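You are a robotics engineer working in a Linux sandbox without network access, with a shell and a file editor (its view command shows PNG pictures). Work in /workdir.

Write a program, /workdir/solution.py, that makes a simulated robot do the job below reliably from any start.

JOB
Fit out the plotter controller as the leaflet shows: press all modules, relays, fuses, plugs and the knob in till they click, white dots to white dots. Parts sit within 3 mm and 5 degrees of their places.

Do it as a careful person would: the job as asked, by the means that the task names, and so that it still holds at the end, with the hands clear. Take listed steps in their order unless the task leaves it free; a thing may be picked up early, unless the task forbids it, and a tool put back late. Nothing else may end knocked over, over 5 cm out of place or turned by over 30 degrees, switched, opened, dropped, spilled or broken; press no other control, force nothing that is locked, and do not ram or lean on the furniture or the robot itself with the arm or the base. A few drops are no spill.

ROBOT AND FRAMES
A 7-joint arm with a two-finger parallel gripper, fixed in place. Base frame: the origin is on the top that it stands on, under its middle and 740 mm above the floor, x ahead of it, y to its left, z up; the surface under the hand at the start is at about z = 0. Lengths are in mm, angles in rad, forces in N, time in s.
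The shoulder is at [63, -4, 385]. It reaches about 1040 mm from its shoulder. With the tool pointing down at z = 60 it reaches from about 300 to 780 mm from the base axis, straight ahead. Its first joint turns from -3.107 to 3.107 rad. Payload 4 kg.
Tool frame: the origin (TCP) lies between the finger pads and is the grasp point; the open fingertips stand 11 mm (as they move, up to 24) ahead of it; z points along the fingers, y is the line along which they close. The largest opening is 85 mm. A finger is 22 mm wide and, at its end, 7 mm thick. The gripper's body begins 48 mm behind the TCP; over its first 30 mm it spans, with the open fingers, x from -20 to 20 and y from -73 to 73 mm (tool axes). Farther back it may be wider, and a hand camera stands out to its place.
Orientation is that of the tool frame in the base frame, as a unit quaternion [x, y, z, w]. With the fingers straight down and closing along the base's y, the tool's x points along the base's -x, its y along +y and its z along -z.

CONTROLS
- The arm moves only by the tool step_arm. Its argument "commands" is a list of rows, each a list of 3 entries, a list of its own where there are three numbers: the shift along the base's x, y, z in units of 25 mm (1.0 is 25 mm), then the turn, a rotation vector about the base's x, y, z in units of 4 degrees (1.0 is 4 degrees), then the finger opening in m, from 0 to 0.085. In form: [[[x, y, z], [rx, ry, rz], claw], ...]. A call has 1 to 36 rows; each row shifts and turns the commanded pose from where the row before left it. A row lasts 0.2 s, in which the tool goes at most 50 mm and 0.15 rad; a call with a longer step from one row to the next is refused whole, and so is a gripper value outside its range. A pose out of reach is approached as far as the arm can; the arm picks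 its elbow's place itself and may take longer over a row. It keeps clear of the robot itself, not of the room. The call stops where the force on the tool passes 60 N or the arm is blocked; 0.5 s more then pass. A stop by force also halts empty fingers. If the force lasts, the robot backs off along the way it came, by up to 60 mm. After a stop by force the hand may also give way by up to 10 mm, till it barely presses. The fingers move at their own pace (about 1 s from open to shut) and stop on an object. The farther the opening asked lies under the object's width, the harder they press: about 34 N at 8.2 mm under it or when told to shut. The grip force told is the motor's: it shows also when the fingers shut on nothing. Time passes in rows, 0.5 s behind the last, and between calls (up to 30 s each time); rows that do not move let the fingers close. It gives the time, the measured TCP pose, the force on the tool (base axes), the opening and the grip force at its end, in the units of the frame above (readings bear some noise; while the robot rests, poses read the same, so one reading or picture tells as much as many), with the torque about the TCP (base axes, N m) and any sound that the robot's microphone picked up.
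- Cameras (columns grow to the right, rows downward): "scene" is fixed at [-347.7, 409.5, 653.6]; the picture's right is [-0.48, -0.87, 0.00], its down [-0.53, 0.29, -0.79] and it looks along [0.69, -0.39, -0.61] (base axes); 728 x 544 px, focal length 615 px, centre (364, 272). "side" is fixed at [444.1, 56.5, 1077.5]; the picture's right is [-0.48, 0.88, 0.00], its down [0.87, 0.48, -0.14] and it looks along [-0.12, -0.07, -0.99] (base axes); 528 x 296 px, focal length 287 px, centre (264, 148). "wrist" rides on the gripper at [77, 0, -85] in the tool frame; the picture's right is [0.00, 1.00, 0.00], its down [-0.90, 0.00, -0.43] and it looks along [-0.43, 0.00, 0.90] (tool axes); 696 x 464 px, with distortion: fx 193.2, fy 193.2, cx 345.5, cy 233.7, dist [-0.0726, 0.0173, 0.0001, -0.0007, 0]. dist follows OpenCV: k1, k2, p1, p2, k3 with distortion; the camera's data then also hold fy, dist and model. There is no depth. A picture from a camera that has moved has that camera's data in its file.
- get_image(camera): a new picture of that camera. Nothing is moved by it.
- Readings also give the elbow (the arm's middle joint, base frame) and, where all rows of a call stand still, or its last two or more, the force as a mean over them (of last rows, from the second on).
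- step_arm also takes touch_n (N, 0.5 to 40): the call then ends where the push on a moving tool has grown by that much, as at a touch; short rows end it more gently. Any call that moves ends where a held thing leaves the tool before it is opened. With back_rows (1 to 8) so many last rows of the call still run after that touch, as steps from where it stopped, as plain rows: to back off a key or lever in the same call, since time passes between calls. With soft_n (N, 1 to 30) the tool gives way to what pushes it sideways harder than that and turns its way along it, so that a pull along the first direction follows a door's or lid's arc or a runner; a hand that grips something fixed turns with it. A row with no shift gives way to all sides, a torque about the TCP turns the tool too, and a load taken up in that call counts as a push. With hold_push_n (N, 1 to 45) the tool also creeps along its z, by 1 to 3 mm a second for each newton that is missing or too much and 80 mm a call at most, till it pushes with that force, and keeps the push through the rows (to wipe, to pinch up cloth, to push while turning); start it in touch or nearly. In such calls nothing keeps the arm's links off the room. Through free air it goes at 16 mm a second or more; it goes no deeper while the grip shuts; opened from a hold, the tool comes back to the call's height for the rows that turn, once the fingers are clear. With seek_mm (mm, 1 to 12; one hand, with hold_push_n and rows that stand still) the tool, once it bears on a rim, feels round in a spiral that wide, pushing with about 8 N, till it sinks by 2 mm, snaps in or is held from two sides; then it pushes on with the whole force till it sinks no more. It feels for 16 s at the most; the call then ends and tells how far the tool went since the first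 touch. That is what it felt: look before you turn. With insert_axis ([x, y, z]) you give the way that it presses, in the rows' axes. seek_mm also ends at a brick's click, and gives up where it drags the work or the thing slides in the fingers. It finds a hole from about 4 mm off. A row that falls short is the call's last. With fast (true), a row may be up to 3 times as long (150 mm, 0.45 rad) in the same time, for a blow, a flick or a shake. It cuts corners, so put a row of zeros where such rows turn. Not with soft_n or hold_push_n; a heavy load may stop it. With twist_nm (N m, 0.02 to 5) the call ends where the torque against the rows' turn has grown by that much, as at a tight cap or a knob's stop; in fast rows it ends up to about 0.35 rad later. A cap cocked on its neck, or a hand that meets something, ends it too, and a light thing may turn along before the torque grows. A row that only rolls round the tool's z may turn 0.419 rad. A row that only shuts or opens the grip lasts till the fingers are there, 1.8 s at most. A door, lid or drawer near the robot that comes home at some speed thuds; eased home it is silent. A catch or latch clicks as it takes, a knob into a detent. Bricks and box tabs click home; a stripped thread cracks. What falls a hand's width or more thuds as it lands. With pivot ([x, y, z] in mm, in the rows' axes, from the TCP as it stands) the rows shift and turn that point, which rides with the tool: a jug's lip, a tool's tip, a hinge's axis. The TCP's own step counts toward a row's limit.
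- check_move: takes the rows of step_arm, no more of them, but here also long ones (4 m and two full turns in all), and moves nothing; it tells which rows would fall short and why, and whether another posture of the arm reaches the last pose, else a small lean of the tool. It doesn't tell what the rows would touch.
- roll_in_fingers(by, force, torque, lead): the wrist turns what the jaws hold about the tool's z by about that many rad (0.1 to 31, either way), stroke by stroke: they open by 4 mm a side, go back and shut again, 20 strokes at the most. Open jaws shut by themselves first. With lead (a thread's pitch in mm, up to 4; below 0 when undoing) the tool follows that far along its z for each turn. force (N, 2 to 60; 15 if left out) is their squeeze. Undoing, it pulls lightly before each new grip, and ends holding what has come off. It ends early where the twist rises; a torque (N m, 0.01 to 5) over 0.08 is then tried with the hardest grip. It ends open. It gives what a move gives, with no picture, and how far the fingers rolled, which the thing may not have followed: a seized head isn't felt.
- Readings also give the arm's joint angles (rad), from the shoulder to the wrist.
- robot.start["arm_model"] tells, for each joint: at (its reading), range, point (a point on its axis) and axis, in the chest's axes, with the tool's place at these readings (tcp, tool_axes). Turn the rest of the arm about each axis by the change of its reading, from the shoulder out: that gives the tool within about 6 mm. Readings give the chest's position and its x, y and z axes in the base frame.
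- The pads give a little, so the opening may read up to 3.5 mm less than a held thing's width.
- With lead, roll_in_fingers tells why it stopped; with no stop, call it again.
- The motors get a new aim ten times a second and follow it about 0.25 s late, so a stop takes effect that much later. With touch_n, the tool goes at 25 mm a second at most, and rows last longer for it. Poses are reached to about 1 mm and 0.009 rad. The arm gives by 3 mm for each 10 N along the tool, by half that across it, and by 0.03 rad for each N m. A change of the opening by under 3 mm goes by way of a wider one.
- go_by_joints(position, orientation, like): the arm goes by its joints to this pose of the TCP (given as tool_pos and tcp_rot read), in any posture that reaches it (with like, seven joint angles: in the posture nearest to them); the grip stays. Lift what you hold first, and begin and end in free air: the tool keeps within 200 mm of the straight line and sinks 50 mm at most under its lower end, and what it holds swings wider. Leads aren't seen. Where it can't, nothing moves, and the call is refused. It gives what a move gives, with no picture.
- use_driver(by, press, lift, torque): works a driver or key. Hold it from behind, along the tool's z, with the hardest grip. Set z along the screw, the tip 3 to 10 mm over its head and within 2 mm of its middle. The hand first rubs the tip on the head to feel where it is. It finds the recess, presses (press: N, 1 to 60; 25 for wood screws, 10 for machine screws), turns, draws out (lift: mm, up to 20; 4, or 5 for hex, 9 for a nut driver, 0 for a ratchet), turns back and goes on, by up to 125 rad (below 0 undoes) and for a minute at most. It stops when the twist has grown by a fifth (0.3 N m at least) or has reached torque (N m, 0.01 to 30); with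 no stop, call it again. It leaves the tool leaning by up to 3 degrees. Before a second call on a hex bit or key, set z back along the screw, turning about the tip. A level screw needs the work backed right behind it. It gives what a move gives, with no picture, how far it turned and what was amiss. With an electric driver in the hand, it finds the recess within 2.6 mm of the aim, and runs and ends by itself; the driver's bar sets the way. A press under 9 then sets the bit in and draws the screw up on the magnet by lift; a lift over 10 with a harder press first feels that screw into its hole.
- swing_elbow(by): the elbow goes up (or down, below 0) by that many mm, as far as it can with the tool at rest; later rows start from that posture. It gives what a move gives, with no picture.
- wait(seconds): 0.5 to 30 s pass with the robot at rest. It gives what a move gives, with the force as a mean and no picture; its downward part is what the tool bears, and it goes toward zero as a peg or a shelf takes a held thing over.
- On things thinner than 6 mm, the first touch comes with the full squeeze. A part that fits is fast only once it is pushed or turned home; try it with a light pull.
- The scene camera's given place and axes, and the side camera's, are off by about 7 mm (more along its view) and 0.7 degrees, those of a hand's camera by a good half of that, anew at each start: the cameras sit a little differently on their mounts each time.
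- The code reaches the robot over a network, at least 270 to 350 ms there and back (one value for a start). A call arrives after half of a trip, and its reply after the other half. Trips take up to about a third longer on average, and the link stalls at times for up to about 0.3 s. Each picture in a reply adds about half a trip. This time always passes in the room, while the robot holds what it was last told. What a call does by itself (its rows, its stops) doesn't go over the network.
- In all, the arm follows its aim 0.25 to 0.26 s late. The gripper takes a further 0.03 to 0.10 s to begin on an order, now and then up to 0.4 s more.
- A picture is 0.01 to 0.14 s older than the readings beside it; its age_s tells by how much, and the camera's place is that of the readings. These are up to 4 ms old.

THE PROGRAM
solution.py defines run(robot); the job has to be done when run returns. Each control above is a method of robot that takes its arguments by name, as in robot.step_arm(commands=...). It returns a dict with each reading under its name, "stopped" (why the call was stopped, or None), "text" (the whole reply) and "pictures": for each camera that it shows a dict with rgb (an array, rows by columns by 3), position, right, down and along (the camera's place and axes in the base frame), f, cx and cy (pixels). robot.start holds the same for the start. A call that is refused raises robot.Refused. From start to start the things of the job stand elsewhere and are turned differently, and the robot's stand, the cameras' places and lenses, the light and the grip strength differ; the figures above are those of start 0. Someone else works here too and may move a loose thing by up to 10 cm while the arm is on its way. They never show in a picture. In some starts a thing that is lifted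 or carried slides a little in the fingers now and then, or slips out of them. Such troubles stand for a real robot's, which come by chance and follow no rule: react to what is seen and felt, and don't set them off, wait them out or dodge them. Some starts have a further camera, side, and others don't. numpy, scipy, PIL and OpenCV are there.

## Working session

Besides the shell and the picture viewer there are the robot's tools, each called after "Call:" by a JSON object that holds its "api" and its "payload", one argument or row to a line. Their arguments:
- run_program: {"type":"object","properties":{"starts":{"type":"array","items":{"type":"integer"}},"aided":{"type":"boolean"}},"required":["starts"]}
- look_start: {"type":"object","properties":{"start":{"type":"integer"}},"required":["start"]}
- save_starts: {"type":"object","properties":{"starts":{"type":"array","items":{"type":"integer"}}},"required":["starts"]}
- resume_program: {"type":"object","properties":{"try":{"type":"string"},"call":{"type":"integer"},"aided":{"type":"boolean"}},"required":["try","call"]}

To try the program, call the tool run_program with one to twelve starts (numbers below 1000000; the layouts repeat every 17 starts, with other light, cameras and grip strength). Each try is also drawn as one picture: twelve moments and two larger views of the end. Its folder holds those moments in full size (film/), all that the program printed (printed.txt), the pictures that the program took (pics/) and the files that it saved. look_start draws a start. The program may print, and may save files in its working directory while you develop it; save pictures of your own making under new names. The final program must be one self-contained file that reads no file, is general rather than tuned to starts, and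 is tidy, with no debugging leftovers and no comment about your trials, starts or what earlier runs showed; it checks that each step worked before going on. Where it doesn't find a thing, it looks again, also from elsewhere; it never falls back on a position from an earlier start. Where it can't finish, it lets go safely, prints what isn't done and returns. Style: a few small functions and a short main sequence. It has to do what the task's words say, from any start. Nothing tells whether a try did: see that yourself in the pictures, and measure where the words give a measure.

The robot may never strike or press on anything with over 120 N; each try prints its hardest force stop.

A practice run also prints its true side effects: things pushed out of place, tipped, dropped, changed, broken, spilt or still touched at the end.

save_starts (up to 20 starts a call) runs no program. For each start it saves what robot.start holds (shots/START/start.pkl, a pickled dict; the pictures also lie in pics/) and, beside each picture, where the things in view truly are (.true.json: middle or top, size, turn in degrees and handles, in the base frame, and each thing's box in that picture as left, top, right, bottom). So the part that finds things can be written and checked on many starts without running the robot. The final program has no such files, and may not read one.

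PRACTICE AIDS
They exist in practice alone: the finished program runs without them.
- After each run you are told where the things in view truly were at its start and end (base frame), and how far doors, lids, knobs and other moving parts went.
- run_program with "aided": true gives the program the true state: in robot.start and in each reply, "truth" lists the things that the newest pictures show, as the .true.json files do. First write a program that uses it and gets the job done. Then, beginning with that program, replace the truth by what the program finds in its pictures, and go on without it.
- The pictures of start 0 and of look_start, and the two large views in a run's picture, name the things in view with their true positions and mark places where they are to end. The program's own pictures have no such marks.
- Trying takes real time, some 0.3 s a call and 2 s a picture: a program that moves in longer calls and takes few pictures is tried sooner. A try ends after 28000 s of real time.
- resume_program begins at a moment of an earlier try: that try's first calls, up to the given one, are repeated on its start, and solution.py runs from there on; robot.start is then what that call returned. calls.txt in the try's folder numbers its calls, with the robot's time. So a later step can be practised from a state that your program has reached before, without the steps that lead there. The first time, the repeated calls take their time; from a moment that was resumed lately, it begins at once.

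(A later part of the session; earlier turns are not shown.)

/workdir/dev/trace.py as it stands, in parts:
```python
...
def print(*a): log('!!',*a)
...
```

```bash
cd /workdir && sed -n 860,1260p solution.py
```

```text
        return self.match > 0.56 and self.lead > 3

    @property
    def middle(self):
        return apply(self.pose, [self.kind.model.middle])[0]


def dark_blobs(level):
    """How clearly each cell lies in a dark patch that is neither thin nor long."""
    bars = np.ones((4, 4)), np.ones((1, 29)), np.ones((29, 1)), np.eye(21), np.eye(21)[::-1]
    thin, *long = (cv2.morphologyEx(level, cv2.MORPH_CLOSE, np.uint8(bar)) for bar in bars)
    return np.clip((np.min(long, 0) - thin - 0.15) / 0.7, 0, 1)


def round_caps(level):
    """How clearly each cell lies in a bright disc like the knob's cap, which is all that shows of it from above."""
    offsets = grid(row(11, CELL), row(11, CELL)).reshape(11, 11, 1, 2) @ (1, 1j)
    rim = np.abs(np.abs(offsets) - 7) < 1
    down, right = np.gradient(level, axis=(0, 1))
    slope = (down + 1j * right) / np.hypot(np.hypot(down, right), 0.02)
    roundness = ndimage.convolve(slope ** 3, rim / rim.sum() * np.exp(-3j * np.angle(offsets))).real
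    return cv2.dilate(np.float32(np.clip((roundness - 0.55) / 0.2, 0, 1)), np.ones((8, 8)))


def colour_votes(rgb, seen):
    """For top views in cells: how clearly each cell shows each of the hues, and lastly a black part."""
    level, chroma = np.split(tones(rgb), [1], -1)
    along = chroma @ unit(tones([COLOURS[hue] for hue in HUES])[:, 1:]).T
    hues = np.clip((along - np.float32(list(HUES.values()))) / 0.25, 0, 1) * (along == along.max(-1, keepdims=True))
    level = np.where(seen, level[..., 0], level.max())
    black = np.maximum(dark_blobs(level), round_caps(level)) * (1 - hues.max(-1))
    return np.concatenate([hues, black[..., None]], -1)


def differs(rgb, earlier, points):
    """Whether the colours at the points are unlike all that an earlier view showed thereabouts."""
    low, high = (sample(bound(tones(earlier.rgb), np.ones((3, 3))), earlier.project(points)) for bound in (cv2.erode, cv2.dilate))
    return np.abs(tones(rgb) - np.clip(tones(rgb), low, high)).sum(-1) > 0.25


def spots(views, frame, spans, before=()):
    """(strength, colour, point) where the views agree on a patch of colour; with earlier views, only on new ones."""
    axes = [np.arange(*span, step) for span, step in zip(spans, (CELL, CELL, 8))]
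    points = np.float32(apply(frame, grid(*axes))).reshape(*map(len, axes), 3)
    votes, weights = 0, 0.03
    for view, earlier in itertools.zip_longest(views, before):
        rgb, seen = sample(view.rgb, view.project(points)), view.shows(points)
        weight = (seen * (250 / np.linalg.norm(points - view.camera[:3, 3], axis=-1)) ** 4)[..., None]
        new = differs(rgb, earlier, points)[..., None] if earlier else True
        votes, weights = votes + weight * colour_votes(rgb, seen) * new, weights + weight
    votes = ndimage.gaussian_filter(votes / weights, (3.3, 3.3, 0, 0))
    peaks = np.argwhere((votes == ndimage.maximum_filter(votes, (17, 17, 9, 1))) & (votes > 0.025))
    return sorted(((votes[x, y, z, hue], [*HUES, 'black'][hue], np.float64(points[x, y, z])) for x, y, z, hue in peaks),
                  key=lambda spot: -spot[0])


def strangeness(rgb, colours):
    """For each pixel and each colour, how badly the pixel goes with a surface of that colour."""
    seen = rgb[..., None, :]
    return np.log1p((((seen - plausible(seen, np.float32(colours))) @ CONTRAST) ** 2).sum(-1) / 8 ** 2)


def edges(image, weak):
    """The direction of the edge at each pixel, as its doubled angle's cosine and sine, faded where it is weak."""
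    down, right = np.gradient(blurred(image, 0.6), axis=(0, 1))
    doubled = np.stack([(down ** 2 - right ** 2).sum(2), 2 * (down * right).sum(2)])
    return doubled / (np.hypot(*doubled) + weak ** 2)


def resting(model, spin, spot):
    """The model, turned by spin, with its middle over the spot and its lowest point level with it."""
    return shift(spot - np.r_[apply(spin, [model.middle])[0, :2], model.lowest(spin)]) @ spin


def ways_to_lie(model, rests, places, step):
    return [resting(model, turn(Z, yaw) @ turn(X, roll) @ turn(Y, pitch), place)
            for place, (roll, pitch), yaw in itertools.product(places, rests, range(0, 360, step))]


def angle_between(kind, pose, other):
    return min(np.linalg.norm(step_between(pose, other @ turn(Z, spin))[3:]) for spin in kind.spins)


def guesses(kind, views, spot, floor):
    """Rough poses near the spot, for each way to lie, going by the part's colours and edges."""
    model, offsets = kind.model, grid(range(-13, 14), range(-13, 14), (0, TRAY_TOP / 2, TRAY_TOP))
    patches, spectra = [Patch(view, spot, model.radius + 16, (model.radius + 16) / 24) for view in views], []
    for patch in patches:
        patch.hidden_from = np.inf
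        rim = np.r_[patch.rgb[[0, -1], ::5], patch.rgb[::5, [0, -1]].swapaxes(0, 1)].reshape(-1, 3)
        votes = np.sort(strangeness(patch.rgb, rim))[..., 4:5] - strangeness(patch.rgb, [COLOURS[m] for m in model.materials])
        spectra.append(np.fft.rfft2(np.r_[np.moveaxis(votes, 2, 0).clip(-1, 2), 3 * edges(patch.rgb @ CONTRAST, 4)] * patch.free))
    found = []
    for pose in ways_to_lie(model, kind.rests, [np.r_[spot[:2], floor]], 15):
        scores = 0
        for patch, spectrum in zip(patches, spectra):
            masks = patch.cast(model, pose)[1][..., None] // 3 == np.arange(len(model.materials))
            own = np.fft.rfft2(np.r_[np.moveaxis(masks, 2, 0), edges(masks, 0.3)])
            sums = np.fft.fftshift(np.fft.irfft2((spectrum * own.conj()).sum(0), patch.shape))
            scores = scores + sample(np.float32(sums), offsets @ patch.axes[::-1].T / patch.spacing + 24)
        found.append((scores.max(), shift(offsets[scores.argmax()]) @ pose))
    poses = []
    for _, pose in sorted(found, key=lambda entry: -entry[0]):
        wanted = len(poses) < 13 or pose[2, 2] > 0.9 and sum(other[2, 2] > 0.9 for other in poses) < 2
        if wanted and all(angle_between(kind, pose, other) > 50 for other in poses):
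            poses.append(pose)
    return poses


def match_of(model, pose, patches):
    """How much of the detail about the model's place it explains: about 1 at best, 0 or less if it is not there."""
    explained, detail = 0, 1
    for patch in patches:
        seen, drawn, _ = patch.draw(model, pose, 0.7)
        near = (blurred(patch.cast(model, pose)[1] >= 0, 2 / patch.spacing) > 0.1) & patch.free
        bare = spread(seen, ~near & patch.free, 5 / patch.spacing)
        without, left = (np.log1p((((seen - image) @ CONTRAST) ** 2).sum(2) / 12 ** 2)[near].sum() for image in (bare, drawn))
        explained, detail = explained + without - left, detail + without + 0.1 * near.sum()
    return explained / detail


def outline_match(model, pose, patches):
    """The share of the model's outline, thin pins aside, along which the patches have an edge."""
    outlines = [edges(blurred(patch.cast(model, pose)[1][..., None] >= 0, 1.5) > 0.6, 0.1) * patch.free for patch in patches]
    shared = sum((outline * edges(patch.rgb @ CONTRAST, 3 * patch.spacing)).sum() for outline, patch in zip(outlines, patches))
    return shared / (1 + sum(np.hypot(*outline).sum() for outline in outlines))


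def merit(model, pose, misfit, patches):
    return 30 * match_of(model, pose, patches) - misfit / len(patches) / model.radius


def settled(kind, pose, patches, floor):
    """The pose fitted finely, and its merit; it is flat on the floor or a tray unless leaning fits clearly better."""
    model, blurs = kind.model, (1, 1, 0.7, 0.7, 0.5, 0.5)
    up = max(((turn(X, roll) @ turn(Y, pitch))[2, :3] for roll, pitch in kind.rests), key=lambda way: way @ pose[2, :3])
    spin = make_pose(Rotation.align_vectors([Z], [pose[:3, :3] @ up])[0].as_matrix() @ pose[:3, :3], np.zeros(3))
    middle = apply(pose, [model.middle])[0]
    fits = [refine(model, resting(model, spin, np.r_[middle[:2], floor + rise]), patches, FLAT, blurs) for rise in (0, TRAY_TOP)]
    fits.append(refine(model, pose, patches, FREE, blurs * 2))
    merits = np.array([merit(model, *fit, patches) for fit in fits]) - (0, 0, 4)
    return fits[merits.argmax()][0], merits.max()


def recognise(kind, views, spot, floor=0.0):
    """The part of this kind that best explains the views near the spot."""
    model, rough = kind.model, guesses(kind, views, spot, floor)
    patches = [Patch(view, spot, model.radius + 14, 0.9) for view in views]
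    poses = [refine(model, pose, patches, FREE[[0, 1, 2, 5]], (1.5, 1.5, 1))[0] for pose in rough]
    for keep in (7, 4):
        fits = [refine(model, pose, patches, FREE, (1.5, 1.2, 1, 1, 0.8)) for pose in poses]
        poses = [pose for pose, _ in sorted(fits, key=lambda fit: -merit(model, *fit, patches))[:keep]]
    patches = [Patch(view, apply(poses[0], [model.middle])[0], model.radius + 6, 0.5) for view in views]
    fits = sorted((settled(kind, pose, patches, floor) for pose in poses + rough[:2]), key=lambda fit: -fit[1])
    fits += [settled(kind, fits[0][0] @ turn(Z, spin), patches, floor) for spin in (0, 180)]
    (pose, best), *others = sorted(fits, key=lambda fit: -fit[1])
    rival = max((fit[1] for fit in others if angle_between(kind, pose, fit[0]) > 40), default=-np.inf)
    return Part(kind, pose, min(match_of(model, pose, patches), 1.5 * outline_match(model, pose, patches)), best - rival)


# ---------------------------------------------------------------- the bench and what is on it

class Bench:
    """What is known about the workplace, and the ways to look at it. Its frame starts at the bin and at the leaflet."""

    def __init__(self, arm):
        self.arm, self.loose, self.fitted, self.trays = arm, [], [], []
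        self.furniture, self.board, self.frame = [], None, None
        self.board_views, self.last_seen, self.unseen = [], arm.pose[:3, 3], None

    def things(self, without=None):
        """The models and poses of what lies on the table."""
        things = [(part.kind.model, part.pose) for part in self.loose + self.fitted if part is not without]
        return things + list(zip(TRAYS, self.trays)) + ([] if self.board is None else [(BOARD, self.board)])

    def obstacles(self, without=None, margin=1.0):
        boxes = STAND.boxes() + TABLE.boxes()
        for model, pose in self.furniture:
            boxes += model.hull(pose, 4 * min(margin, 1)) if model is LEAFLET else model.boxes(pose, min(margin, 1) * (4 - 3 * Z))
        for model, pose in self.things(without):
            boxes += model.boxes(pose, 0 if model is BOARD else margin * (1 - np.abs(pose[2, :3])))
        return boxes

    def look(self):
        view = self.arm.look()
        view.things += self.things()
        view.mask(STAND, np.eye(4))
        return view

    def look_at(self, target, distance, slant, earlier=()):
        """A view of the target from about that far and that slant, and from another side than the earlier views."""
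        arm, solid = self.arm, self.obstacles()
        obstacles = solid + self.unseen
        yaw, tilt, bearing, zenith, stretch = grid(range(0, 360, 20), (-35, -20, 0, 20), (-90, -40, 0, 40, 90, 180),
                                                   (10, 25, 40, 55), (1, 1.25, 1.6, 2.1, 3)).T
        toward = (turn(Z, yaw + bearing) @ turn(Y, -zenith))[:, :3, 2]
        axes = (turn(Z, yaw) @ turn(Y, tilt) @ POINTING_DOWN)[:, :3, :3]
        eyes = target + distance * stretch[:, None] * toward
        poses = make_pose(axes, eyes - axes @ arm.mount[:3, 3])
        right, down, along = np.einsum('ni,nij->jn', -toward, axes @ arm.mount[:3, :3])
        costs = 4 * np.log(stretch) + np.abs(zenith - slant) / 25 + np.abs(bearing) / 200
        for view in earlier:
            costs += 4 * np.exp(-(np.linalg.norm(toward - unit(view.camera[:3, 3] - target), axis=1) * 45 / slant) ** 2)
        rows = np.flatnonzero((np.abs(right) < 0.7 * along) & (down > -0.75 * along) & (down < 0.02 * along))
        for some in np.array_split(rows[np.argsort(costs[rows])], 25):
            some = some[((obstacles + TRUNK).gaps(arm.hand(), poses[some], 15) >= 15) & solid.leave_sight(target, eyes[some])]
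            strains, postures = arm.kinematics.postures(poses[some, None], obstacles, arm.joints)
            total = costs[some] + strains + 0.5 * np.abs(postures - arm.joints).max(1)
            for best in np.argsort(total)[:min(2, np.isfinite(total).sum())]:
                with contextlib.suppress(NoWay):
                    arm.travel(poses[some[best]], postures[best], obstacles)
                    return self.look()
        raise NoWay('no place to look from')

    def set_fingers(self, opening):
        """Sets the empty fingers, after going into the open if they might touch something as they move."""
        swept = hand_model(min(opening, self.arm.opening), abs(opening - self.arm.opening))
        if self.obstacles().gaps(swept.boxes(), self.arm.pose[None], 2)[0] < 2:
            self.look_at(self.board[:3, 3], 220, 15)
        self.arm.set_fingers(opening)

    def look_over(self, targets, distance, slant, vary=False):
        """Views of those targets that can be seen; with vary, each from another side."""
        views = []
        for target in targets:
            with contextlib.suppress(NoWay):
                views.append(self.look_at(target, distance, slant, views if vary else ()))
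        if not views:
            raise NoWay('no place to look from')
        return views

    def place_furniture(self, views, workplace):
        leaflet = find_leaflet(views, workplace)
        corner = find_bin(views, leaflet)
        self.frame = leaflet @ shift(apply(inverse(leaflet), [corner[:3, 3]])[0] * X)
        self.furniture = [(LEAFLET, leaflet @ LEAFLET_LEAN), (LEAFLET_STAND, leaflet), (BIN, corner),
                          (WALLS, make_pose(leaflet[:3, :3], corner[:3, 3]))]
        self.trays = [find_tray(views, near) for near in workplace @ TRAY_PLACES]

    def explore(self):
        """Finds the furniture, the trays and the board, and calibrates the hand's camera on the board's marks."""
        arm, self.unseen = self.arm, TABLE.boxes(shift(290 * Z))
        first = self.look()
        arm.glide(make_pose(arm.aim[:3, :3], SHOULDER + 380 * unit((arm.pose[:3, 3] - SHOULDER) * (1, 1, 0))), pace=30)
        scene = View(arm.robot.get_image(camera='scene')['pictures']['scene'])
        scene.mask(Model(STAND.solids[:3]), np.eye(4))
        workplace = find_workplace([scene, first, self.look()])
        self.furniture = [(WALLS, workplace @ shift((-450, -180, 0)))]
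        views = self.look_over(apply(workplace, [-280 * X, 280 * X, 0 * X]), 450, 10)
        workplace = find_workplace([scene] + views)
        self.board = find_board(views, workplace)
        self.place_furniture(views, workplace)
        self.unseen = TABLE.boxes(shift(30 * Z))
        self.board_views = self.look_over(apply(self.board, BOARD_SIGHTS), 140, 30, vary=True)
        board, mount, marks = fit_marks(self.board_views, self.board, arm.mount, calibrate=True)
        if len(marks) < 30:
            raise Setback('the board was not found')
        self.board, arm.mount, gains = board, mount, white_balance(views, self.furniture[0][1])
        for view in views + self.board_views:
            view.camera, view.rgb = view.tool @ mount, view.rgb * gains
        arm.gains = arm.gains * gains
        self.place_furniture(views, workplace)

    def check_board(self, view):
        """Makes sure of the board's pose, looking further if this view does not bear it out; tells whether it did."""
        board, _, marks = fit_marks([view], self.board, self.arm.mount)
        if len(marks) >= 5 and np.abs(apply(board, marks) - apply(self.board, marks)).max() < 1.2:
            return True
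        views = self.look_over(apply(self.board, BOARD_SIGHTS[::2]), 170, 20, vary=True)
        board, _, marks = fit_marks(views, self.board, self.arm.mount)
        if len(marks) < 14:
            board, _, marks = fit_marks(views, find_board(views, self.board), self.arm.mount)
        if len(marks) < 14:
            raise Setback('the board was not found')
        move, self.board = board @ inverse(self.board), board
        for part in self.fitted:
            part.pose = move @ part.pose
        for view in self.board_views:
            view.tool, view.camera = move @ view.tool, move @ view.camera
        return False

    def missing(self, colour):
        known = [part.kind for part in self.loose + self.fitted]
        return [kind for kind in LEAFLET_ORDER if kind.colour == colour and known.count(kind) < len(kind.places)]

    def next_part(self, kind):
        """A loose part of this kind: the one that was just put down, or else the one that has waited longest."""
        parts = [part for part in self.loose if part.kind is kind]
        if not parts:
            raise Setback(f'no {kind.name} was found')
        self.loose.sort(key=lambda part: part is not parts[-1])
        return parts[-1]

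    def lose(self, part):
        """Forgets where the part lies, as it is about to be touched."""
        self.loose.remove(part)
        self.last_seen = part.middle

    def is_taken(self, spot, colour):
        """Whether a known part accounts for that colour at the spot."""
        return any(part.kind.model.hull(part.pose).distances(spot)[0] < (9 if colour in (part.kind.colour, 'black') else -2)
                   for part in self.loose + self.fitted)

    def off_board(self, views):
        """The views without the fingers, the furniture, the board and what is fitted to it."""
        views, fixed = [copy.copy(view) for view in views], [(part.kind.model, part.pose) for part in self.fitted]
        for view in views:
            fingers = Model(hand_model(view.opening).solids[:4])
            for model, pose in self.furniture + fixed + [(BOARD, self.board), (fingers, view.tool)]:
                view.mask(model, pose)
        return views

    def inspect(self, spot, colour):
        """The part that best explains a spot of that colour, looked at closely and, while in doubt, from more sides."""
        beyond = BOARD_BASE.hull(self.board).distances(spot * (1, 1, 0) + 10 * Z)[0]
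        floors = [0] * int(beyond > -8) + [PCB, PCB + 15] * int(beyond < 0)
        views = self.look_over([spot] * 3, 100, 35, vary=True)
        if beyond > 0:
            closer = spots(self.off_board(views), shift(spot * (1, 1, 0)), ((-60, 61), (-60, 61), (4, 21)))
            spot = min((point for _, hue, point in closer if hue == colour and np.linalg.norm(point - spot) < 28),
                       key=lambda point: np.linalg.norm(point - spot), default=spot)
        kinds = [kind for kind in LEAFLET_ORDER if kind.colour == colour]
        part, floor = max(((recognise(kind, views, spot, floor), floor) for kind in kinds for floor in floors),
                          key=lambda pair: pair[0].match)
        with contextlib.suppress(NoWay):
            while len(views) < 5 and part.match > 0.3 and not part.plain:
                views.append(self.look_at(part.middle, 100, 45, views))
                part = recognise(part.kind, views, part.middle, floor)
        return part

    def note(self, part):
        """Adds the part to the loose ones, if it is one that is missing and there is room for it where it seems to be."""
        solid = STAND.boxes() + BOARD_BASE.boxes(self.board) if part.match > 0.72 else self.obstacles(margin=0)
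        if (part.kind in self.missing(part.kind.colour) and part.match > 0.38
                and solid.gaps(part.kind.model.boxes(), part.pose[None], 1)[0] > -2.5 and not self.is_taken(part.middle, None)):
            self.loose.insert(0, part)

    def follow_up(self, found, colours, most=8):
        """Inspects the strongest spots until no part of these colours is missing; doubtful finds count last."""
        for colour in colours:
            doubtful = []
            for spot in [spot for _, hue, spot in found if hue == colour and not self.is_taken(spot, colour)][:most]:
                if self.missing(colour) and not self.is_taken(spot, colour):
                    with contextlib.suppress(NoWay):
                        part = self.inspect(spot, colour)
                        (self.note if part.plain else doubtful.append)(part)
            for part in sorted(doubtful, key=lambda part: -part.match):
                self.note(part)

    def track_trays(self, views, near=None):
        """Brings the trays' poses up to date; given a point, only if a tray close to it has clearly moved."""
        for number, (model, before) in enumerate(zip(TRAYS, self.trays)):
            if near is None or np.linalg.norm(before[:3, 3] - near) < 200:
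                tray = find_tray(views, before)
                nearest = sorted(views, key=lambda view: np.linalg.norm((view.camera - tray)[:3, 3]))[:4]
                tray, _ = refine(model, tray, [Patch(view, tray[:3, 3], 220, 2) for view in nearest], FLAT, (2,) * 6)
                if near is None or np.linalg.norm(step_between(before, tray)) > 4:
                    self.trays[number] = tray

    def look_into_nooks(self, views):
        """Further views, of the open places on the table that none of these views shows."""
        nooks, more = apply(self.frame, np.random.permutation(grid(range(30, 1031, 50), range(-480, 121, 50), [12]))), []
        for nook in nooks[self.obstacles().above(1).distances(nooks).min(1) > 20]:
            close = [view for view in views + more if np.linalg.norm(nook - view.camera[:3, 3]) < 450]
            if len(more) < 8 and not any(view.shows(nook) for view in close):
                with contextlib.suppress(NoWay):
                    more += self.off_board([self.look_at(nook, 200, 15)])
        return more

    def search_table(self, *colours):
        views = self.look_over(apply(self.frame, SURVEY + np.random.uniform(-50, 50, 3) * (1, 1, 0)), 250, 15)
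        self.track_trays(views)
        self.follow_up(spots(views := self.off_board(views), self.frame, SURVEY_SPANS), colours, 14)
        if any(map(self.missing, colours)) and (more := self.look_into_nooks(views)):
            self.follow_up(spots(more, self.frame, SURVEY_SPANS), colours)

    def search_near(self, colour):
        frame = shift(self.last_seen * (1, 1, 0))
        views = self.look_over(apply(frame, [60 * X, 60 * Y, -40 * (X + Y)]), 220, 15)
        self.track_trays(views, frame[:3, 3])
        self.follow_up(spots(self.off_board(views), frame, ((-170, 171), (-170, 171), (4, 21))), [colour])

    def search_board(self, colour):
        """Looks for a part that fell onto the board, from the places where it was seen empty."""
        views, before = [], []
        self.check_board(self.look_at(self.board[:3, 3], 170, 20))
        for earlier in self.board_views:
            with contextlib.suppress(NoWay):
                self.arm.travel(earlier.tool, earlier.joints, self.obstacles() + self.unseen)
                views, before = views + [self.look()], before + [earlier]
        for view, part in itertools.product(views, self.fitted):
            view.mask(part.kind.model, part.pose)
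        if views:
            self.follow_up(spots(views, self.board, ((-140, 141), (-105, 106), (12, 45)), before), [colour])

    def search(self, kind, backward):
        """Looks for a part that is not accounted for: where one was last seen, on the board, then everywhere."""
        for look in (self.search_near, self.search_board, self.search_table)[::-1 if backward else 1]:
            if kind in self.missing(kind.colour):
                self.set_fingers(85)
                look(kind.colour)
```

```bash
cd /workdir && sed -n 1260,1651p solution.py
```

```text
                look(kind.colour)

    def seats(self, kind):
        """The poses in which a part of this kind may still be fitted."""
        poses = [self.board @ shift((*place, PCB + kind.seat)) for place in kind.places]
        return [pose @ turn(Z, spin) for pose in poses for spin in kind.spins
                if all(np.linalg.norm((part.pose - pose)[:3, 3]) > 8 for part in self.fitted)]


# ---------------------------------------------------------------- choosing a grasp

SWEEP = 7.0
STEEPEST = 76


@dataclass
class Grasp:
    """The tool's pose in the part's frame, and the part's width between the pads."""
    hold: np.ndarray
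    width: float


@dataclass
class Nudge:
    """Poses of the shut hand with its tip on the part or behind it, and the shift that slides it along its floor."""
    starts: np.ndarray
    stroke: np.ndarray
    floor: float
    outcome: Part


def lean_of(rise):
    """By how much the tool leans from pointing straight down, for the upward part of its z."""
    return np.degrees(np.arccos(np.clip(-rise, -1, 1)))


@functools.cache
def holds(kind):
    """All ways to hold a part, by its first solid, further handles or its ends: tool poses, widths, pad areas, costs."""
    found, body = [], kind.model.solids[0]
    handles = [(spans, axis) for _, spans, round_about in (body, *kind.more_handles) for axis in range(1 + (round_about < 0))]
    handles += [(np.r_[body[1][:2], [(0, kind.model.high[2])]], 2)] * ((0, 0) in kind.rests)
    half_turn, pitch, side, depth = grid((0, 180), np.arange(-180, 180, 7.5), range(-12, 13, 2), np.arange(-14, 9, 0.7)).T
    for spans, axis in handles:
        middle, size, across = spans.mean(1), np.ptp(spans, axis=1), turn((Z, 0 * Y, X)[axis], 90)
        tips = shift(middle) @ across @ turn(Z, half_turn) @ turn(Y, 180 + pitch) @ shift(np.c_[side, 0 * side, depth])
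        face = apply(inverse(tips), middle + size * np.insert(grid(row(12, 1 / 12), row(12, 1 / 12)), axis, 0, 1))
        area = (np.clip(11.5 - np.abs(face[..., 0]), 0, 1) * np.clip(0.5 - face[..., 2], 0, 1)).mean(1) * size.prod() / size[axis]
        poses, good = tips @ shift(-tip_reach(size[axis]) * Z), area > 20
        proud = [solid for solid in kind.model.solids if np.abs(solid[1][axis] - middle[axis]).max() > size[axis] / 2 + 0.6]
        if proud:
            good[good] = Model(proud).boxes().gaps(Model(hand_model(size[axis]).solids[:2]).boxes(), poses[good], 1) >= 1
        costs = 12 / np.sqrt(area + 1) + np.abs(side) / 20 + (axis == 2)
        found.append([each[good] for each in (poses, np.full(len(area), size[axis]), area, costs)])
    return [np.concatenate(each) for each in zip(*found)]


def backed_off(poses, share=1.0):
    """The poses that the hand comes in from: above, or back along the fingers where the robot's plate overhangs."""
    covered = STAND.boxes().distances(poses[..., :3, 3] * (1, 1, 0) + 80 * Z).min(-1) < 35
    return shift(share * np.where(covered[..., None], -60 * poses[..., :3, 2], 45 * Z)) @ poses


def access(arm, poses, hand, obstacles):
    """For each pose, the cost of coming in to it (inf if it cannot be done) and the posture to start from."""
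    costs, postures = np.full(len(poses), np.inf), np.zeros((len(poses), 7))
    span, gaps = np.linalg.norm(wrist_of(poses), axis=1), np.full(len(poses), 4.0)
    rows = np.flatnonzero((lean_of(poses[:, 2, 2]) < STEEPEST) & (span > 250) & (span < UPPER_ARM + FOREARM))
    for share in (0, 0.27, 1):
        gaps[rows] = np.minimum(gaps[rows], obstacles.gaps(hand, backed_off(poses[rows], share), 4))
        rows = rows[gaps[rows] > 0.8]
    paths = np.stack([backed_off(poses[rows]), poses[rows]], 1)
    strains, postures[rows] = arm.kinematics.postures(paths, obstacles, arm.joints)
    costs[rows] = 0.4 * strains + 0.5 / gaps[rows] + lean_of(poses[rows, 2, 2]) / 50
    return costs, postures


def choose_grasp(arm, part, goals, obstacles, firm=False):
    """The best Grasp, if there is one, to carry the part to one of the goals; a firm one will do for pressing it in."""
    poses, widths, areas, costs = holds(part.kind)
    ends = part.pose @ turn(Z, part.kind.spins), np.reshape(goals, (-1, 4, 4))
    first, last = (lean_of(choices[:, 2, :3] @ poses[:, :3, 2].T).min(0, initial=180) for choices in ends)
    usable = (first < STEEPEST) & ((last < 32) & (areas > 35) if firm else last < STEEPEST)
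    bounds = np.where(usable, costs + (first + last) / 50 + 0.6, np.inf)
    best, least = None, np.inf
    for some, width in itertools.product(np.array_split(np.argsort(bounds), 60 * np.arange(1, 30) ** 2), np.unique(widths)):
        rows = some[(widths[some] == width) & (bounds[some] < least)]
        totals = costs[rows]
        for choices in ends:
            if len(rows):
                extra, _ = access(arm, (choices @ poses[rows, None]).reshape(-1, 4, 4), hand_model(width, SWEEP).boxes(), obstacles)
                totals = totals + extra.reshape(len(rows), -1).min(1)
                rows, totals = rows[totals < least], totals[totals < least]
        if len(rows):
            best, least = Grasp(poses[rows[totals.argmin()]], width), totals.min()
    return best


def openness(points, obstacles):
    """How easily the hand gets at things that lie at these points, which are all on one level."""
    near, tall = (obstacles.above(level).distances(points).min(1) for level in (points[0, 2] + 1, 50))
    strain = np.abs(np.hypot(*(points - SHOULDER)[:, :2].T) - 480)
    return np.minimum(near, 60) + np.minimum(tall, 200) / 5 - strain / 6 - 2 * np.maximum(strain - 260, 0)


def free_spots(bench, obstacles):
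    """Two open places on the table or a tray, where the hand can lean any way."""
    areas = [apply(bench.frame, grid(range(60, 1000, 15), range(-460, 0, 15), [0]))]
    areas += [apply(tray, grid(range(-85, 86, 15), range(-90, 91, 15), [TRAY_TOP])) for tray in bench.trays]
    points = np.concatenate(areas)
    scores = np.concatenate([openness(area, obstacles) for area in areas]) - np.linalg.norm(points - bench.arm.pose[:3, 3], axis=1) / 40
    best = points[scores.argmax()]
    return [best, points[(scores - 100 * (np.linalg.norm(points - best, axis=1) < 150)).argmax()]]


def lay_bys(bench, kind, obstacles):
    """Lists of poses to put a part down in for a new grasp, from the most useful to the least."""
    model, places = kind.model, free_spots(bench, obstacles)
    sides = [rest for rest in kind.rests if 80 < abs(sum(rest)) < 100]
    if (0, 0) in kind.rests:
        yield ways_to_lie(model, [(0, 0)], places, 30)
        lean, lying = 52.5, np.array(ways_to_lie(model, sides, places, 30))
    else:
        # A fuse cannot stand. Lying on top of a fitted driver, it can be taken from the side with the whole of the pads.
        tops = [apply(part.pose, [(0, 2.5, 21.8)])[0] for part in bench.fitted if part.kind is DRIVER] or places
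        lean, lying = 67.5, np.array(ways_to_lie(model, sides, tops, 15)) @ shift(-2.7 * Z)
    tools = (shift(apply(lying, [model.spans[0].mean(1)])[:, 0] + 5 * Z) @ turn(Z, heading(lying[:, :3, 2]))
             @ turn(Y, lean) @ POINTING_DOWN @ shift(-22 * Z))
    yield lying[np.isfinite(access(bench.arm, tools, hand_model(np.ptp(model.spans[0, 0]), SWEEP).boxes(), obstacles)[0])]
    yield ways_to_lie(model, sides, places, 30)
    yield ways_to_lie(model, [(180, 0)], places, 30)


def ways_out(part, foot, obstacles):
    """Shifts by which the part can slide along its floor, those that lead furthest into the open first."""
    longest = 39 if foot[2] == TRAY_TOP else 150  # A tray comes along if the part catches on one of its nests.
    floor = obstacles.poses[obstacles.distances(foot - Z).argmin()]
    shifts = np.arange(0, longest + 1, 3)[:, None, None] * turn(Z, heading(floor[:3, 0]) + np.arange(0, 360, 5))[:, :3, 0]
    good = obstacles.distances(foot - Z + shifts + 6 * unit(shifts)).min(2) < 0
    for level in (foot[2] + 1, foot[2] + 12):
        gaps = obstacles.above(level).gaps(part.kind.model.boxes(part.pose), shift(shifts.reshape(-1, 3)), 1.5)
        good &= gaps.reshape(good.shape) > gaps[0] - 0.3
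    shifts = shifts[2:][np.logical_and.accumulate(good[2:])]
    if len(shifts):
        shifts = shifts[np.argsort(-openness(foot + shifts, obstacles) + np.random.uniform(0, 3, len(shifts)))]
    return shifts[np.sort(np.unique(shifts // 20, return_index=True, axis=0)[1])]


def nudges(arm, part, obstacles):
    """The Nudges that the arm can make. Mostly, a flat part is first tried from above and a tall one from behind."""
    model, hand, pads = part.kind.model, hand_model(0).boxes(), Model(hand_model(0).solids[:2]).hull()
    solids, lifts = model.boxes(part.pose), shift(np.arange(1.5, 48, 2)[:, None] * Z)
    low, high = heights(solids.poses, solids.halves)
    foot = np.r_[part.middle[:2], min((0, TRAY_TOP, PCB), key=lambda level: abs(low.min() - level))]
    yaw, pitch, roll = grid(range(0, 360, 10), range(-60, 61, 10), range(-60, 61, 10)).T
    spins = turn(Z, yaw) @ turn(Y, pitch) @ turn(X, roll) @ POINTING_DOWN
    tools = shift(foot) @ spins @ shift(np.sign(spins[:, 2, :3].round(3)) * (11, 7, tip_reach(0)))
    costs, _ = access(arm, shift((high.max() - foot[2]) * Z) @ tools, hand, obstacles)
    tools = tools[np.argsort(costs)[:min(80, np.isfinite(costs).sum())]]
    backs = np.roll([model.radius / 4, model.radius + 10], (high.max() - foot[2] > 11) + (np.random.random() < 0.2))
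    for back in (*backs, -model.radius / 3):
        for way in ways_out(part, foot, obstacles):
            starts = lifts[:, None] @ shift(-back * unit(way)) @ tools
            clear = solids.gaps(pads, starts.reshape(-1, 4, 4), 1).reshape(starts.shape[:2]) > 0
            starts, stroke = starts[clear.argmax(0), np.arange(len(tools))], way + back / 4 * unit(way)
            for moved in shift(np.linspace(0, stroke, 2 + int(np.linalg.norm(stroke) / 20))):
                starts = starts[np.isfinite(access(arm, moved @ starts, hand, obstacles)[0])]
            if len(starts):
                yield Nudge(starts, stroke, foot[2], Part(part.kind, shift(way) @ part.pose))


def choose_nudge(arm, part, obstacles):
    """A Nudge after which the part can be grasped, or else the one that leads furthest into the open."""
    others = []
    for nudge in nudges(arm, part, obstacles):
        if choose_grasp(arm, nudge.outcome, [nudge.outcome.pose], obstacles):
            return nudge
        others.append(nudge)
    if not others:
        raise NoWay(f'no way to get at the {part.kind.name}')
    ends = np.array([(*nudge.outcome.middle[:2], nudge.floor) for nudge in others])
    return others[np.argmax(openness(ends, obstacles) + np.linspace(10, 0, len(others)))]


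# ---------------------------------------------------------------- handling the parts

class Fitter:
    """Picks parts up, puts them down, slides them and presses them in."""

    def __init__(self, bench):
        self.bench, self.arm = bench, bench.arm
        self.grasp, self.taken_from = None, None
        self.start_afresh()

    def start_afresh(self):
        self.setbacks, self.margins = 0, itertools.cycle((1, 0.3, 0.1))

    def hover(self, tools, hand, obstacles):
        """Takes the hand above the handiest of these poses, and returns its index."""
        costs, postures = access(self.arm, tools, hand.boxes(), obstacles)
        for best in np.argsort(costs)[:min(4, np.isfinite(costs).sum())]:
            with contextlib.suppress(NoWay):
                self.arm.travel(backed_off(tools[best]), postures[best], self.bench.obstacles() + self.bench.unseen)
                return best
        raise NoWay('the place is out of reach')

    def hover_part(self, poses, without=None):
        """The same for poses of the part in its grasp; returns the chosen one."""
        tools = np.reshape(poses, (-1, 4, 4)) @ self.grasp.hold
        return poses[self.hover(tools, hand_model(self.grasp.width, SWEEP), self.bench.obstacles(without))]

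    def confirm(self, part, pose, view):
        """Checks in a close view, unless it is hidden, that the part still lies there, and returns its pose put right."""
        if not self.bench.obstacles().above(50).leave_sight(part.middle, view.camera[None, :3, 3])[0]:
            return pose
        model, view.things = part.kind.model, [thing for thing in view.things if thing[1] is not part.pose]
        patches = [Patch(view, part.middle, model.radius + 8, 0.5)]
        found, _ = refine(model, pose, patches, FLAT[:2], (1.5, 1, 1, 0.7, 0.7, 0.5))
        before, after = (match_of(model, each, patches) for each in (pose, found))
        correction = (found - pose)[:3, 3] * np.clip(4 * (after - before), 0.3, 1)
        if after + outline_match(model, found, patches) < 0.7 - 0.15 * self.setbacks or np.linalg.norm(correction) > 3:
            self.bench.lose(part)
            raise Setback(f'the {part.kind.name} is no longer where it was')
        return shift(correction) @ pose

    def pick_up(self, part, grasp):
        arm, model, self.grasp = self.arm, part.kind.model, grasp
        self.bench.set_fingers(grasp.width + SWEEP + 0.5)
        pose = self.hover_part(part.pose @ turn(Z, part.kind.spins), part)
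        arm.glide(backed_off(pose @ grasp.hold, 0.55), touch_n=6)
        pose = self.taken_from = self.confirm(part, pose, self.bench.look())
        self.bench.lose(part)
        arm.settle(pose @ grasp.hold, touch_n=6)
        if np.linalg.norm(step_between(arm.pose, pose @ grasp.hold)[:3]) > 2:
            raise Setback('the fingers met something')
        arm.set_fingers(0)
        miss = apply(inverse(arm.pose) @ pose, [model.middle]) - apply(inverse(grasp.hold), [model.middle])
        if arm.opening < 2.5:
            raise Setback(f'the fingers missed the {part.kind.name}')
        square = part.sure and -3.5 < arm.opening - grasp.width < 2.2
        arm.held = Part(part.kind, shift(miss[0] * (1, 0, 1)) @ inverse(grasp.hold), float(square))
        arm.glide(shift(6 * Z) @ arm.aim, rest=3)
        if arm.force[2] < -2:
            arm.glide(shift(-6 * Z) @ arm.aim)
            arm.held = None
            raise Setback('the fingers caught something else')
        arm.glide(backed_off(shift(-6 * Z) @ arm.aim))

    def let_go(self):
        """Opens the fingers if they are shut, and lifts them if they are low."""
        arm = self.arm
        arm.held = None
        if arm.asked == 0 and arm.opening > 1:
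            arm.set_fingers(arm.opening + SWEEP - 0.5)
        if arm.pose[2, 3] < 130:
            arm.glide(above := backed_off(arm.aim))
            if arm.stopped:
                arm.glide(above)

    def put_down(self, goals):
        arm, part = self.arm, self.arm.held
        pose = self.hover_part(goals)
        arm.settle(shift(8 * Z) @ pose @ inverse(part.pose), touch_n=6)
        arm.glide(shift(-14 * Z) @ arm.aim, pace=0.8, touch_n=2.5)
        miss = step_between(pose, arm.pose @ part.pose)[:3]
        self.bench.last_seen = pose[:3, 3]
        if part.sure and abs(miss[2]) < 2.5:
            self.bench.loose.append(Part(part.kind, shift(miss * (1, 1, 0)) @ pose))
        self.let_go()

    def slide(self, part):
        """Slides the part toward open space with a fingertip."""
        arm, bench, hand = self.arm, self.bench, hand_model(0)
        self.confirm(part, part.pose, bench.look_at(part.middle, 100, 30))
        obstacles = bench.obstacles(part, next(self.margins))
        nudge = choose_nudge(arm, part, obstacles)
        bench.set_fingers(0)
        start = nudge.starts[self.hover(nudge.starts, hand, obstacles)]
        bench.lose(part)
        arm.settle(shift(6 * Z) @ start, pace=3, touch_n=4)
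        arm.glide(shift(-13 * Z) @ arm.aim, pace=0.8, touch_n=2)
        on_top = hand.lowest(start) > nudge.floor + 2.5
        if on_top and hand.lowest(arm.pose) < nudge.floor + 1.2:
            raise Setback(f'the fingertip missed the {part.kind.name}')
        arm.glide(shift((-1 if on_top else 2) * Z) @ arm.aim)
        arm.glide(shift(nudge.stroke) @ arm.aim, pace=2.5, touch_n=8)
        bench.last_seen = (part.middle + nudge.outcome.middle) / 2
        self.let_go()

    def push_home(self, part, seat):
        """Pushes the held part down into its seat, and feels for the socket if it does not click."""
        arm, stroke, clicks = self.arm, part.kind.socket.high[2] - part.kind.seat + 3, self.arm.clicks
        inward = -0.5 * unit(seat[:3, 3])  # The arm gives outward as it pushes.
        arm.settle(shift(stroke * Z + inward) @ seat @ inverse(part.pose), touch_n=8)
        arm.glide(shift(-(stroke + 9) * Z) @ arm.aim, pace=1.0, touch_n=20)
        if arm.clicks == clicks:
            arm.glide(shift(4 * Z) @ arm.aim)
            arm.send([np.zeros(6)] * 20, hold_push_n=22, seek_mm=4, insert_axis=[0, 0, -1])
            arm.aim = arm.pose
        if arm.clicks == clicks and arm.stopped:
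            arm.glide(shift(-9 * Z) @ arm.aim, pace=1.0, touch_n=14)

    def press_in(self):
        arm, bench, part = self.arm, self.bench, self.arm.held
        if not part.sure:
            raise Setback(f'the {part.kind.name} sits askew in the fingers')
        seat = self.hover_part(bench.seats(part.kind))
        if not bench.check_board(bench.look()):
            seat = self.hover_part(bench.seats(part.kind))
        clicks = arm.clicks
        with contextlib.suppress(Setback):
            self.push_home(part, seat)
        if arm.clicks == clicks:
            raise Setback(f'the {part.kind.name} ' + ('did not click' if arm.held else 'slipped out over its socket'))
        bench.fitted.append(Part(part.kind, seat))
        self.start_afresh()
        self.let_go()

    def put_aside(self):
        """Puts the held part down wherever that can be done; it will be looked at anew."""
        arm, bench = self.arm, self.bench
        arm.held.match = 0
        arm.glide(backed_off(arm.aim))
        for goals in [*lay_bys(bench, arm.held.kind, bench.obstacles()), [self.taken_from]]:
            with contextlib.suppress(NoWay):
                return self.put_down(goals)
        arm.glide(shift(-arm.pose[2, 3] * Z) @ arm.aim, touch_n=3)
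        self.let_go()

    def recover(self):
        """After a setback: gets the hand empty and clear."""
        for _ in range(4):
            self.bench.last_seen = self.arm.pose[:3, 3]
            with contextlib.suppress(Setback):
                return self.put_aside() if self.arm.held else self.let_go()

    def advance(self, part):
        """Fits the part or, if no grasp allows that, moves it to where it is easier to take."""
        bench, obstacles = self.bench, self.bench.obstacles(part, 1 + self.setbacks % 3)
        if part.sure and (grasp := choose_grasp(self.arm, part, bench.seats(part.kind), obstacles, firm=True)):
            self.pick_up(part, grasp)
            return self.press_in()
        for poses in lay_bys(bench, part.kind, obstacles):
            goals = [pose for pose in poses if np.linalg.norm(step_between(part.pose, pose)) > 40]
            if grasp := choose_grasp(self.arm, part, goals, obstacles):
                self.pick_up(part, grasp)
                return self.put_down(goals)
        self.slide(part)

    def fit_all(self, kind):
        """Fills the sockets of this kind, as far as it can."""
        bench = self.bench
        self.start_afresh()
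        for _ in range(16 + 6 * len(kind.places)):
            if not bench.seats(kind) or self.setbacks > 9:
                return
            try:
                bench.search(kind, backward=self.setbacks % 4 == 3)
                self.advance(bench.next_part(kind))
            except Setback as setback:
                print(setback)
                self.setbacks += 1
                self.recover()


def survey(bench):
    """Finds the workplace and the parts; tells whether it could."""
    for _ in range(3):
        try:
            bench.explore()
            bench.search_table(*HUES, 'black')
            return True
        except Setback as setback:
            print(setback)
    return False


def report(fitted):
    print(f'{len(fitted)} parts clicked home.')
    for kind in LEAFLET_ORDER:
        if lacking := len(kind.places) - sum(part.kind is kind for part in fitted):
            print(f'Not fitted: {lacking} x {kind.name}')


def run(robot):
    bench = Bench(Arm(robot))
    if survey(bench):
        fitter = Fitter(bench)
        for kind in LEAFLET_ORDER * 2:  # A second round takes up whatever is left over.
            fitter.fit_all(kind)
    bench.arm.glide(shift(60 * Z) @ bench.arm.aim, touch_n=6)
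    report(bench.fitted)
```

```bash
cd /workdir/runs/026_start2032 && ls | head; head -5 calls.txt | cut -c1-300; sed -n 430,520p calls.txt | cut -c1-200; ls pics | head -4; ls pics | wc -l
```

```text
calls.txt
film
film.png
pics
printed.txt
solution.py
1 0.2 s get_image
2 2.6 s step_arm
3 2.9 s get_image
4 3.3 s get_image
5 16.6 s go_by_joints
430 1098.1 s go_by_joints
431 1098.4 s get_image
432 1108.6 s go_by_joints
433 1108.9 s get_image
434 1111.5 s go_by_joints
435 1115.2 s go_by_joints
436 1117.2 s go_by_joints
437 1117.5 s get_image
438 1120.1 s go_by_joints
439 1122.5 s go_by_joints
440 1122.8 s get_image
441 1140.2 s go_by_joints
442 1141.9 s go_by_joints
443 1142.2 s get_image
444 1144.4 s go_by_joints
445 1148.7 s go_by_joints
446 1149.0 s get_image
447 1152.7 s go_by_joints
448 1155.9 s go_by_joints
449 1156.2 s get_image
450 1178.0 s go_by_joints
451 1178.3 s get_image
452 1198.4 s step_arm
453 1202.9 s go_by_joints
454 1206.9 s step_arm
455 1208.1 s step_arm
456 1211.6 s step_arm
457 1212.8 s step_arm
458 1214.6 s step_arm
459 1216.4 s step_arm
460 1219.0 s step_arm
461 1221.1 s go_by_joints
462 1221.4 s get_image
463 1223.3 s go_by_joints
464 1223.6 s get_image
465 1226.0 s go_by_joints
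466 1226.3 s get_image
467 1228.3 s step_arm
468 1230.6 s go_by_joints
469 1230.9 s get_image
470 1237.5 s go_by_joints
471 1240.0 s go_by_joints
472 1240.4 s get_image
473 1244.6 s go_by_joints
474 1244.9 s get_image
475 1248.1 s go_by_joints
476 1248.3 s get_image
477 1251.2 s go_by_joints
478 1253.5 s go_by_joints
479 1253.8 s get_image
480 1256.6 s go_by_joints
481 1259.9 s go_by_joints
482 1261.9 s go_by_joints
483 1262.2 s get_image
484 1264.5 s go_by_joints
485 1266.0 s go_by_joints
486 1266.2 s get_image
487 1269.2 s go_by_joints
488 1272.0 s go_by_joints
489 1272.3 s get_image
490 1276.3 s go_by_joints
491 1279.7 s go_by_joints
492 1280.0 s get_image
493 1293.4 s go_by_joints
494 1296.1 s go_by_joints
495 1296.4 s get_image
496 1305.2 s go_by_joints
497 1307.3 s go_by_joints
498 1310.1 s go_by_joints
499 1310.4 s get_image
500 1321.2 s go_by_joints
501 1321.5 s get_image
502 1323.7 s go_by_joints
503 1327.7 s go_by_joints
504 1328.0 s get_image
505 1331.0 s go_by_joints
506 1335.7 s go_by_joints
507 1336.0 s get_image
508 1350.8 s go_by_joints
509 1354.5 s go_by_joints
510 1354.8 s get_image
511 1373.3 s go_by_joints
512 1373.5 s get_image
513 1400.3 s step_arm
514 1402.3 s go_by_joints
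515 1404.6 s go_by_joints
516 1408.4 s step_arm
517 1411.9 s step_arm
518 1413.1 s step_arm
519 1414.7 s step_arm
520 1416.5 s step_arm
000_scene.json
000_scene.png
000_side.json
000_side.png
1334
```

```bash
cd /workdir/runs/026_start2032 && python3 - <<'E'
import re,glob,json
L=[l.split() for l in open('calls.txt')]
# count the slide sequences: step_arm, go_by_joints+, step_arm x>=5 with no get_image between
s=''.join({'get_image':'i','step_arm':'s','go_by_joints':'g'}.get(l[3],'?') for l in L)
for m in re.finditer(r'isg+s{5,}',s):
    print(m.start()+1,L[m.start()][1], 'pic#', s[:m.start()+1].count('i'))
E
ls pics | grep png | sed -n 150,170p
```

```text
451 1178.3 pic# 107
512 1373.5 pic# 126
562 1522.8 pic# 141
622 1698.5 pic# 159
683 1878.0 pic# 177
734 2029.9 pic# 192
800 2225.0 pic# 211
863 2421.6 pic# 230
926 2606.7 pic# 249
985 2771.2 pic# 267
1032 2895.6 pic# 280
1105 3117.1 pic# 302
1163 3289.9 pic# 320
1228 3492.0 pic# 339
1290 3676.0 pic# 357
1339 3821.8 pic# 372
1402 4003.9 pic# 390
1455 4159.4 pic# 405
1502 4296.9 pic# 420
1561 4492.2 pic# 439
1623 4681.1 pic# 457
1674 4846.6 pic# 472
1739 5040.1 pic# 490
1808 5257.9 pic# 509
1872 5449.8 pic# 527
1925 5591.4 pic# 542
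1984 5763.5 pic# 560
2049 5972.0 pic# 579
2109 6156.9 pic# 598
2269 6528.5 pic# 635
2339 6678.6 pic# 645
1352_wrist.png
1355_wrist.png
1358_wrist.png
1360_wrist.png
1373_wrist.png
1375_wrist.png
1377_wrist.png
1380_wrist.png
1383_wrist.png
1385_wrist.png
1387_wrist.png
1390_wrist.png
1394_wrist.png
1396_wrist.png
1399_wrist.png
139_wrist.png
1402_wrist.png
1405_wrist.png
1408_wrist.png
1410_wrist.png
1427_wrist.png
```

```bash
cd /workdir/runs/026_start2032 && python3 - <<'E'
import cv2,numpy as np,os
ns=[451,512,562,622,683,734,800,863,926,985,1032,1105,1163,1228,1290,1339,1402,1455,1502,1561,1623,1674,1739,1808,1872,1925,1984,2049,2109,2269]
ims=[]
for n in ns:
    f=f'pics/{n:03d}_wrist.png'
    im=cv2.imread(f)
    if im is None: print('no',f); im=np.zeros((464,696,3),np.uint8)
    c=im[20:290,190:510].copy()
    cv2.putText(c,str(n),(4,16),0,0.6,(0,0,255),2)
    ims.append(c)
cv2.imwrite('/workdir/tmp/slides2032.png',np.vstack([np.hstack(ims[i:i+6]) for i in range(0,30,6)]))
E
```

```text
no pics/512_wrist.png
no pics/562_wrist.png
no pics/622_wrist.png
no pics/683_wrist.png
no pics/734_wrist.png
no pics/800_wrist.png
no pics/863_wrist.png
no pics/926_wrist.png
no pics/985_wrist.png
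no pics/1105_wrist.png
no pics/1163_wrist.png
no pics/1228_wrist.png
no pics/1339_wrist.png
no pics/1455_wrist.png
no pics/1502_wrist.png
no pics/1561_wrist.png
no pics/1623_wrist.png
no pics/1739_wrist.png
no pics/1808_wrist.png
no pics/1872_wrist.png
no pics/1925_wrist.png
no pics/1984_wrist.png
no pics/2049_wrist.png
no pics/2109_wrist.png
no pics/2269_wrist.png[ WARN:0@0.017] global loadsave.cpp:275 findDecoder imread_('pics/512_wrist.png'): can't open/read file: check file path/integrity
[ WARN:0@0.018] global loadsave.cpp:275 findDecoder imread_('pics/562_wrist.png'): can't open/read file: check file path/integrity
[ WARN:0@0.018] global loadsave.cpp:275 findDecoder imread_('pics/622_wrist.png'): can't open/read file: check file path/integrity
[ WARN:0@0.018] global loadsave.cpp:275 findDecoder imread_('pics/683_wrist.png'): can't open/read file: check file path/integrity
[ WARN:0@0.018] global loadsave.cpp:275 findDecoder imread_('pics/734_wrist.png'): can't open/read file: check file path/integrity
[ WARN:0@0.018] global loadsave.cpp:275 findDecoder imread_('pics/800_wrist.png'): can't open/read file: check file path/integrity
[ WARN:0@0.018] global loadsave.cpp:275 findDecoder imread_('pics/863_wrist.png'): can't open/read file: check file path/integrity
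[ WARN:0@0.019] global loadsave.cpp:275 findDecoder imread_('pics/926_wrist.png'): can't open/read file: check file path/integrity
[ WARN:0@0.019] global loadsave.cpp:275 findDecoder imread_('pics/985_wrist.png'): can't open/read file: check file path/integrity
[ WARN:0@0.030] global loadsave.cpp:275 findDecoder imread_('pics/1105_wrist.png'): can't open/read file: check file path/integrity
[ WARN:0@0.030] global loadsave.cpp:275 findDecoder imread_('pics/1163_wrist.png'): can't open/read file: check file path/integrity
[ WARN:0@0.030] global loadsave.cpp:275 findDecoder imread_('pics/1228_wrist.png'): can't open/read file: check file path/integrity
[ WARN:0@0.039] global loadsave.cpp:275 findDecoder imread_('pics/1339_wrist.png'): can't open/read file: check file path/integrity
[ WARN:0@0.046] global loadsave.cpp:275 findDecoder imread_('pics/1455_wrist.png'): can't open/read file: check file path/integrity
[ WARN:0@0.047] global loadsave.cpp:275 findDecoder imread_('pics/1502_wrist.png'): can't open/read file: check file path/integrity
[ WARN:0@0.047] global loadsave.cpp:275 findDecoder imread_('pics/1561_wrist.png'): can't open/read file: check file path/integrity
[ WARN:0@0.047] global loadsave.cpp:275 findDecoder imread_('pics/1623_wrist.png'): can't open/read file: check file path/integrity
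[ WARN:0@0.056] global loadsave.cpp:275 findDecoder imread_('pics/1739_wrist.png'): can't open/read file: check file path/integrity
[ WARN:0@0.056] global loadsave.cpp:275 findDecoder imread_('pics/1808_wrist.png'): can't open/read file: check file path/integrity
[ WARN:0@0.056] global loadsave.cpp:275 findDecoder imread_('pics/1872_wrist.png'): can't open/read file: check file path/integrity
[ WARN:0@0.056] global loadsave.cpp:275 findDecoder imread_('pics/1925_wrist.png'): can't open/read file: check file path/integrity
[ WARN:0@0.056] global loadsave.cpp:275 findDecoder imread_('pics/1984_wrist.png'): can't open/read file: check file path/integrity
[ WARN:0@0.056] global loadsave.cpp:275 findDecoder imread_('pics/2049_wrist.png'): can't open/read file: check file path/integrity
[ WARN:0@0.056] global loadsave.cpp:275 findDecoder imread_('pics/2109_wrist.png'): can't open/read file: check file path/integrity
[ WARN:0@0.056] global loadsave.cpp:275 findDecoder imread_('pics/2269_wrist.png'): can't open/read file: check file path/integrity
```

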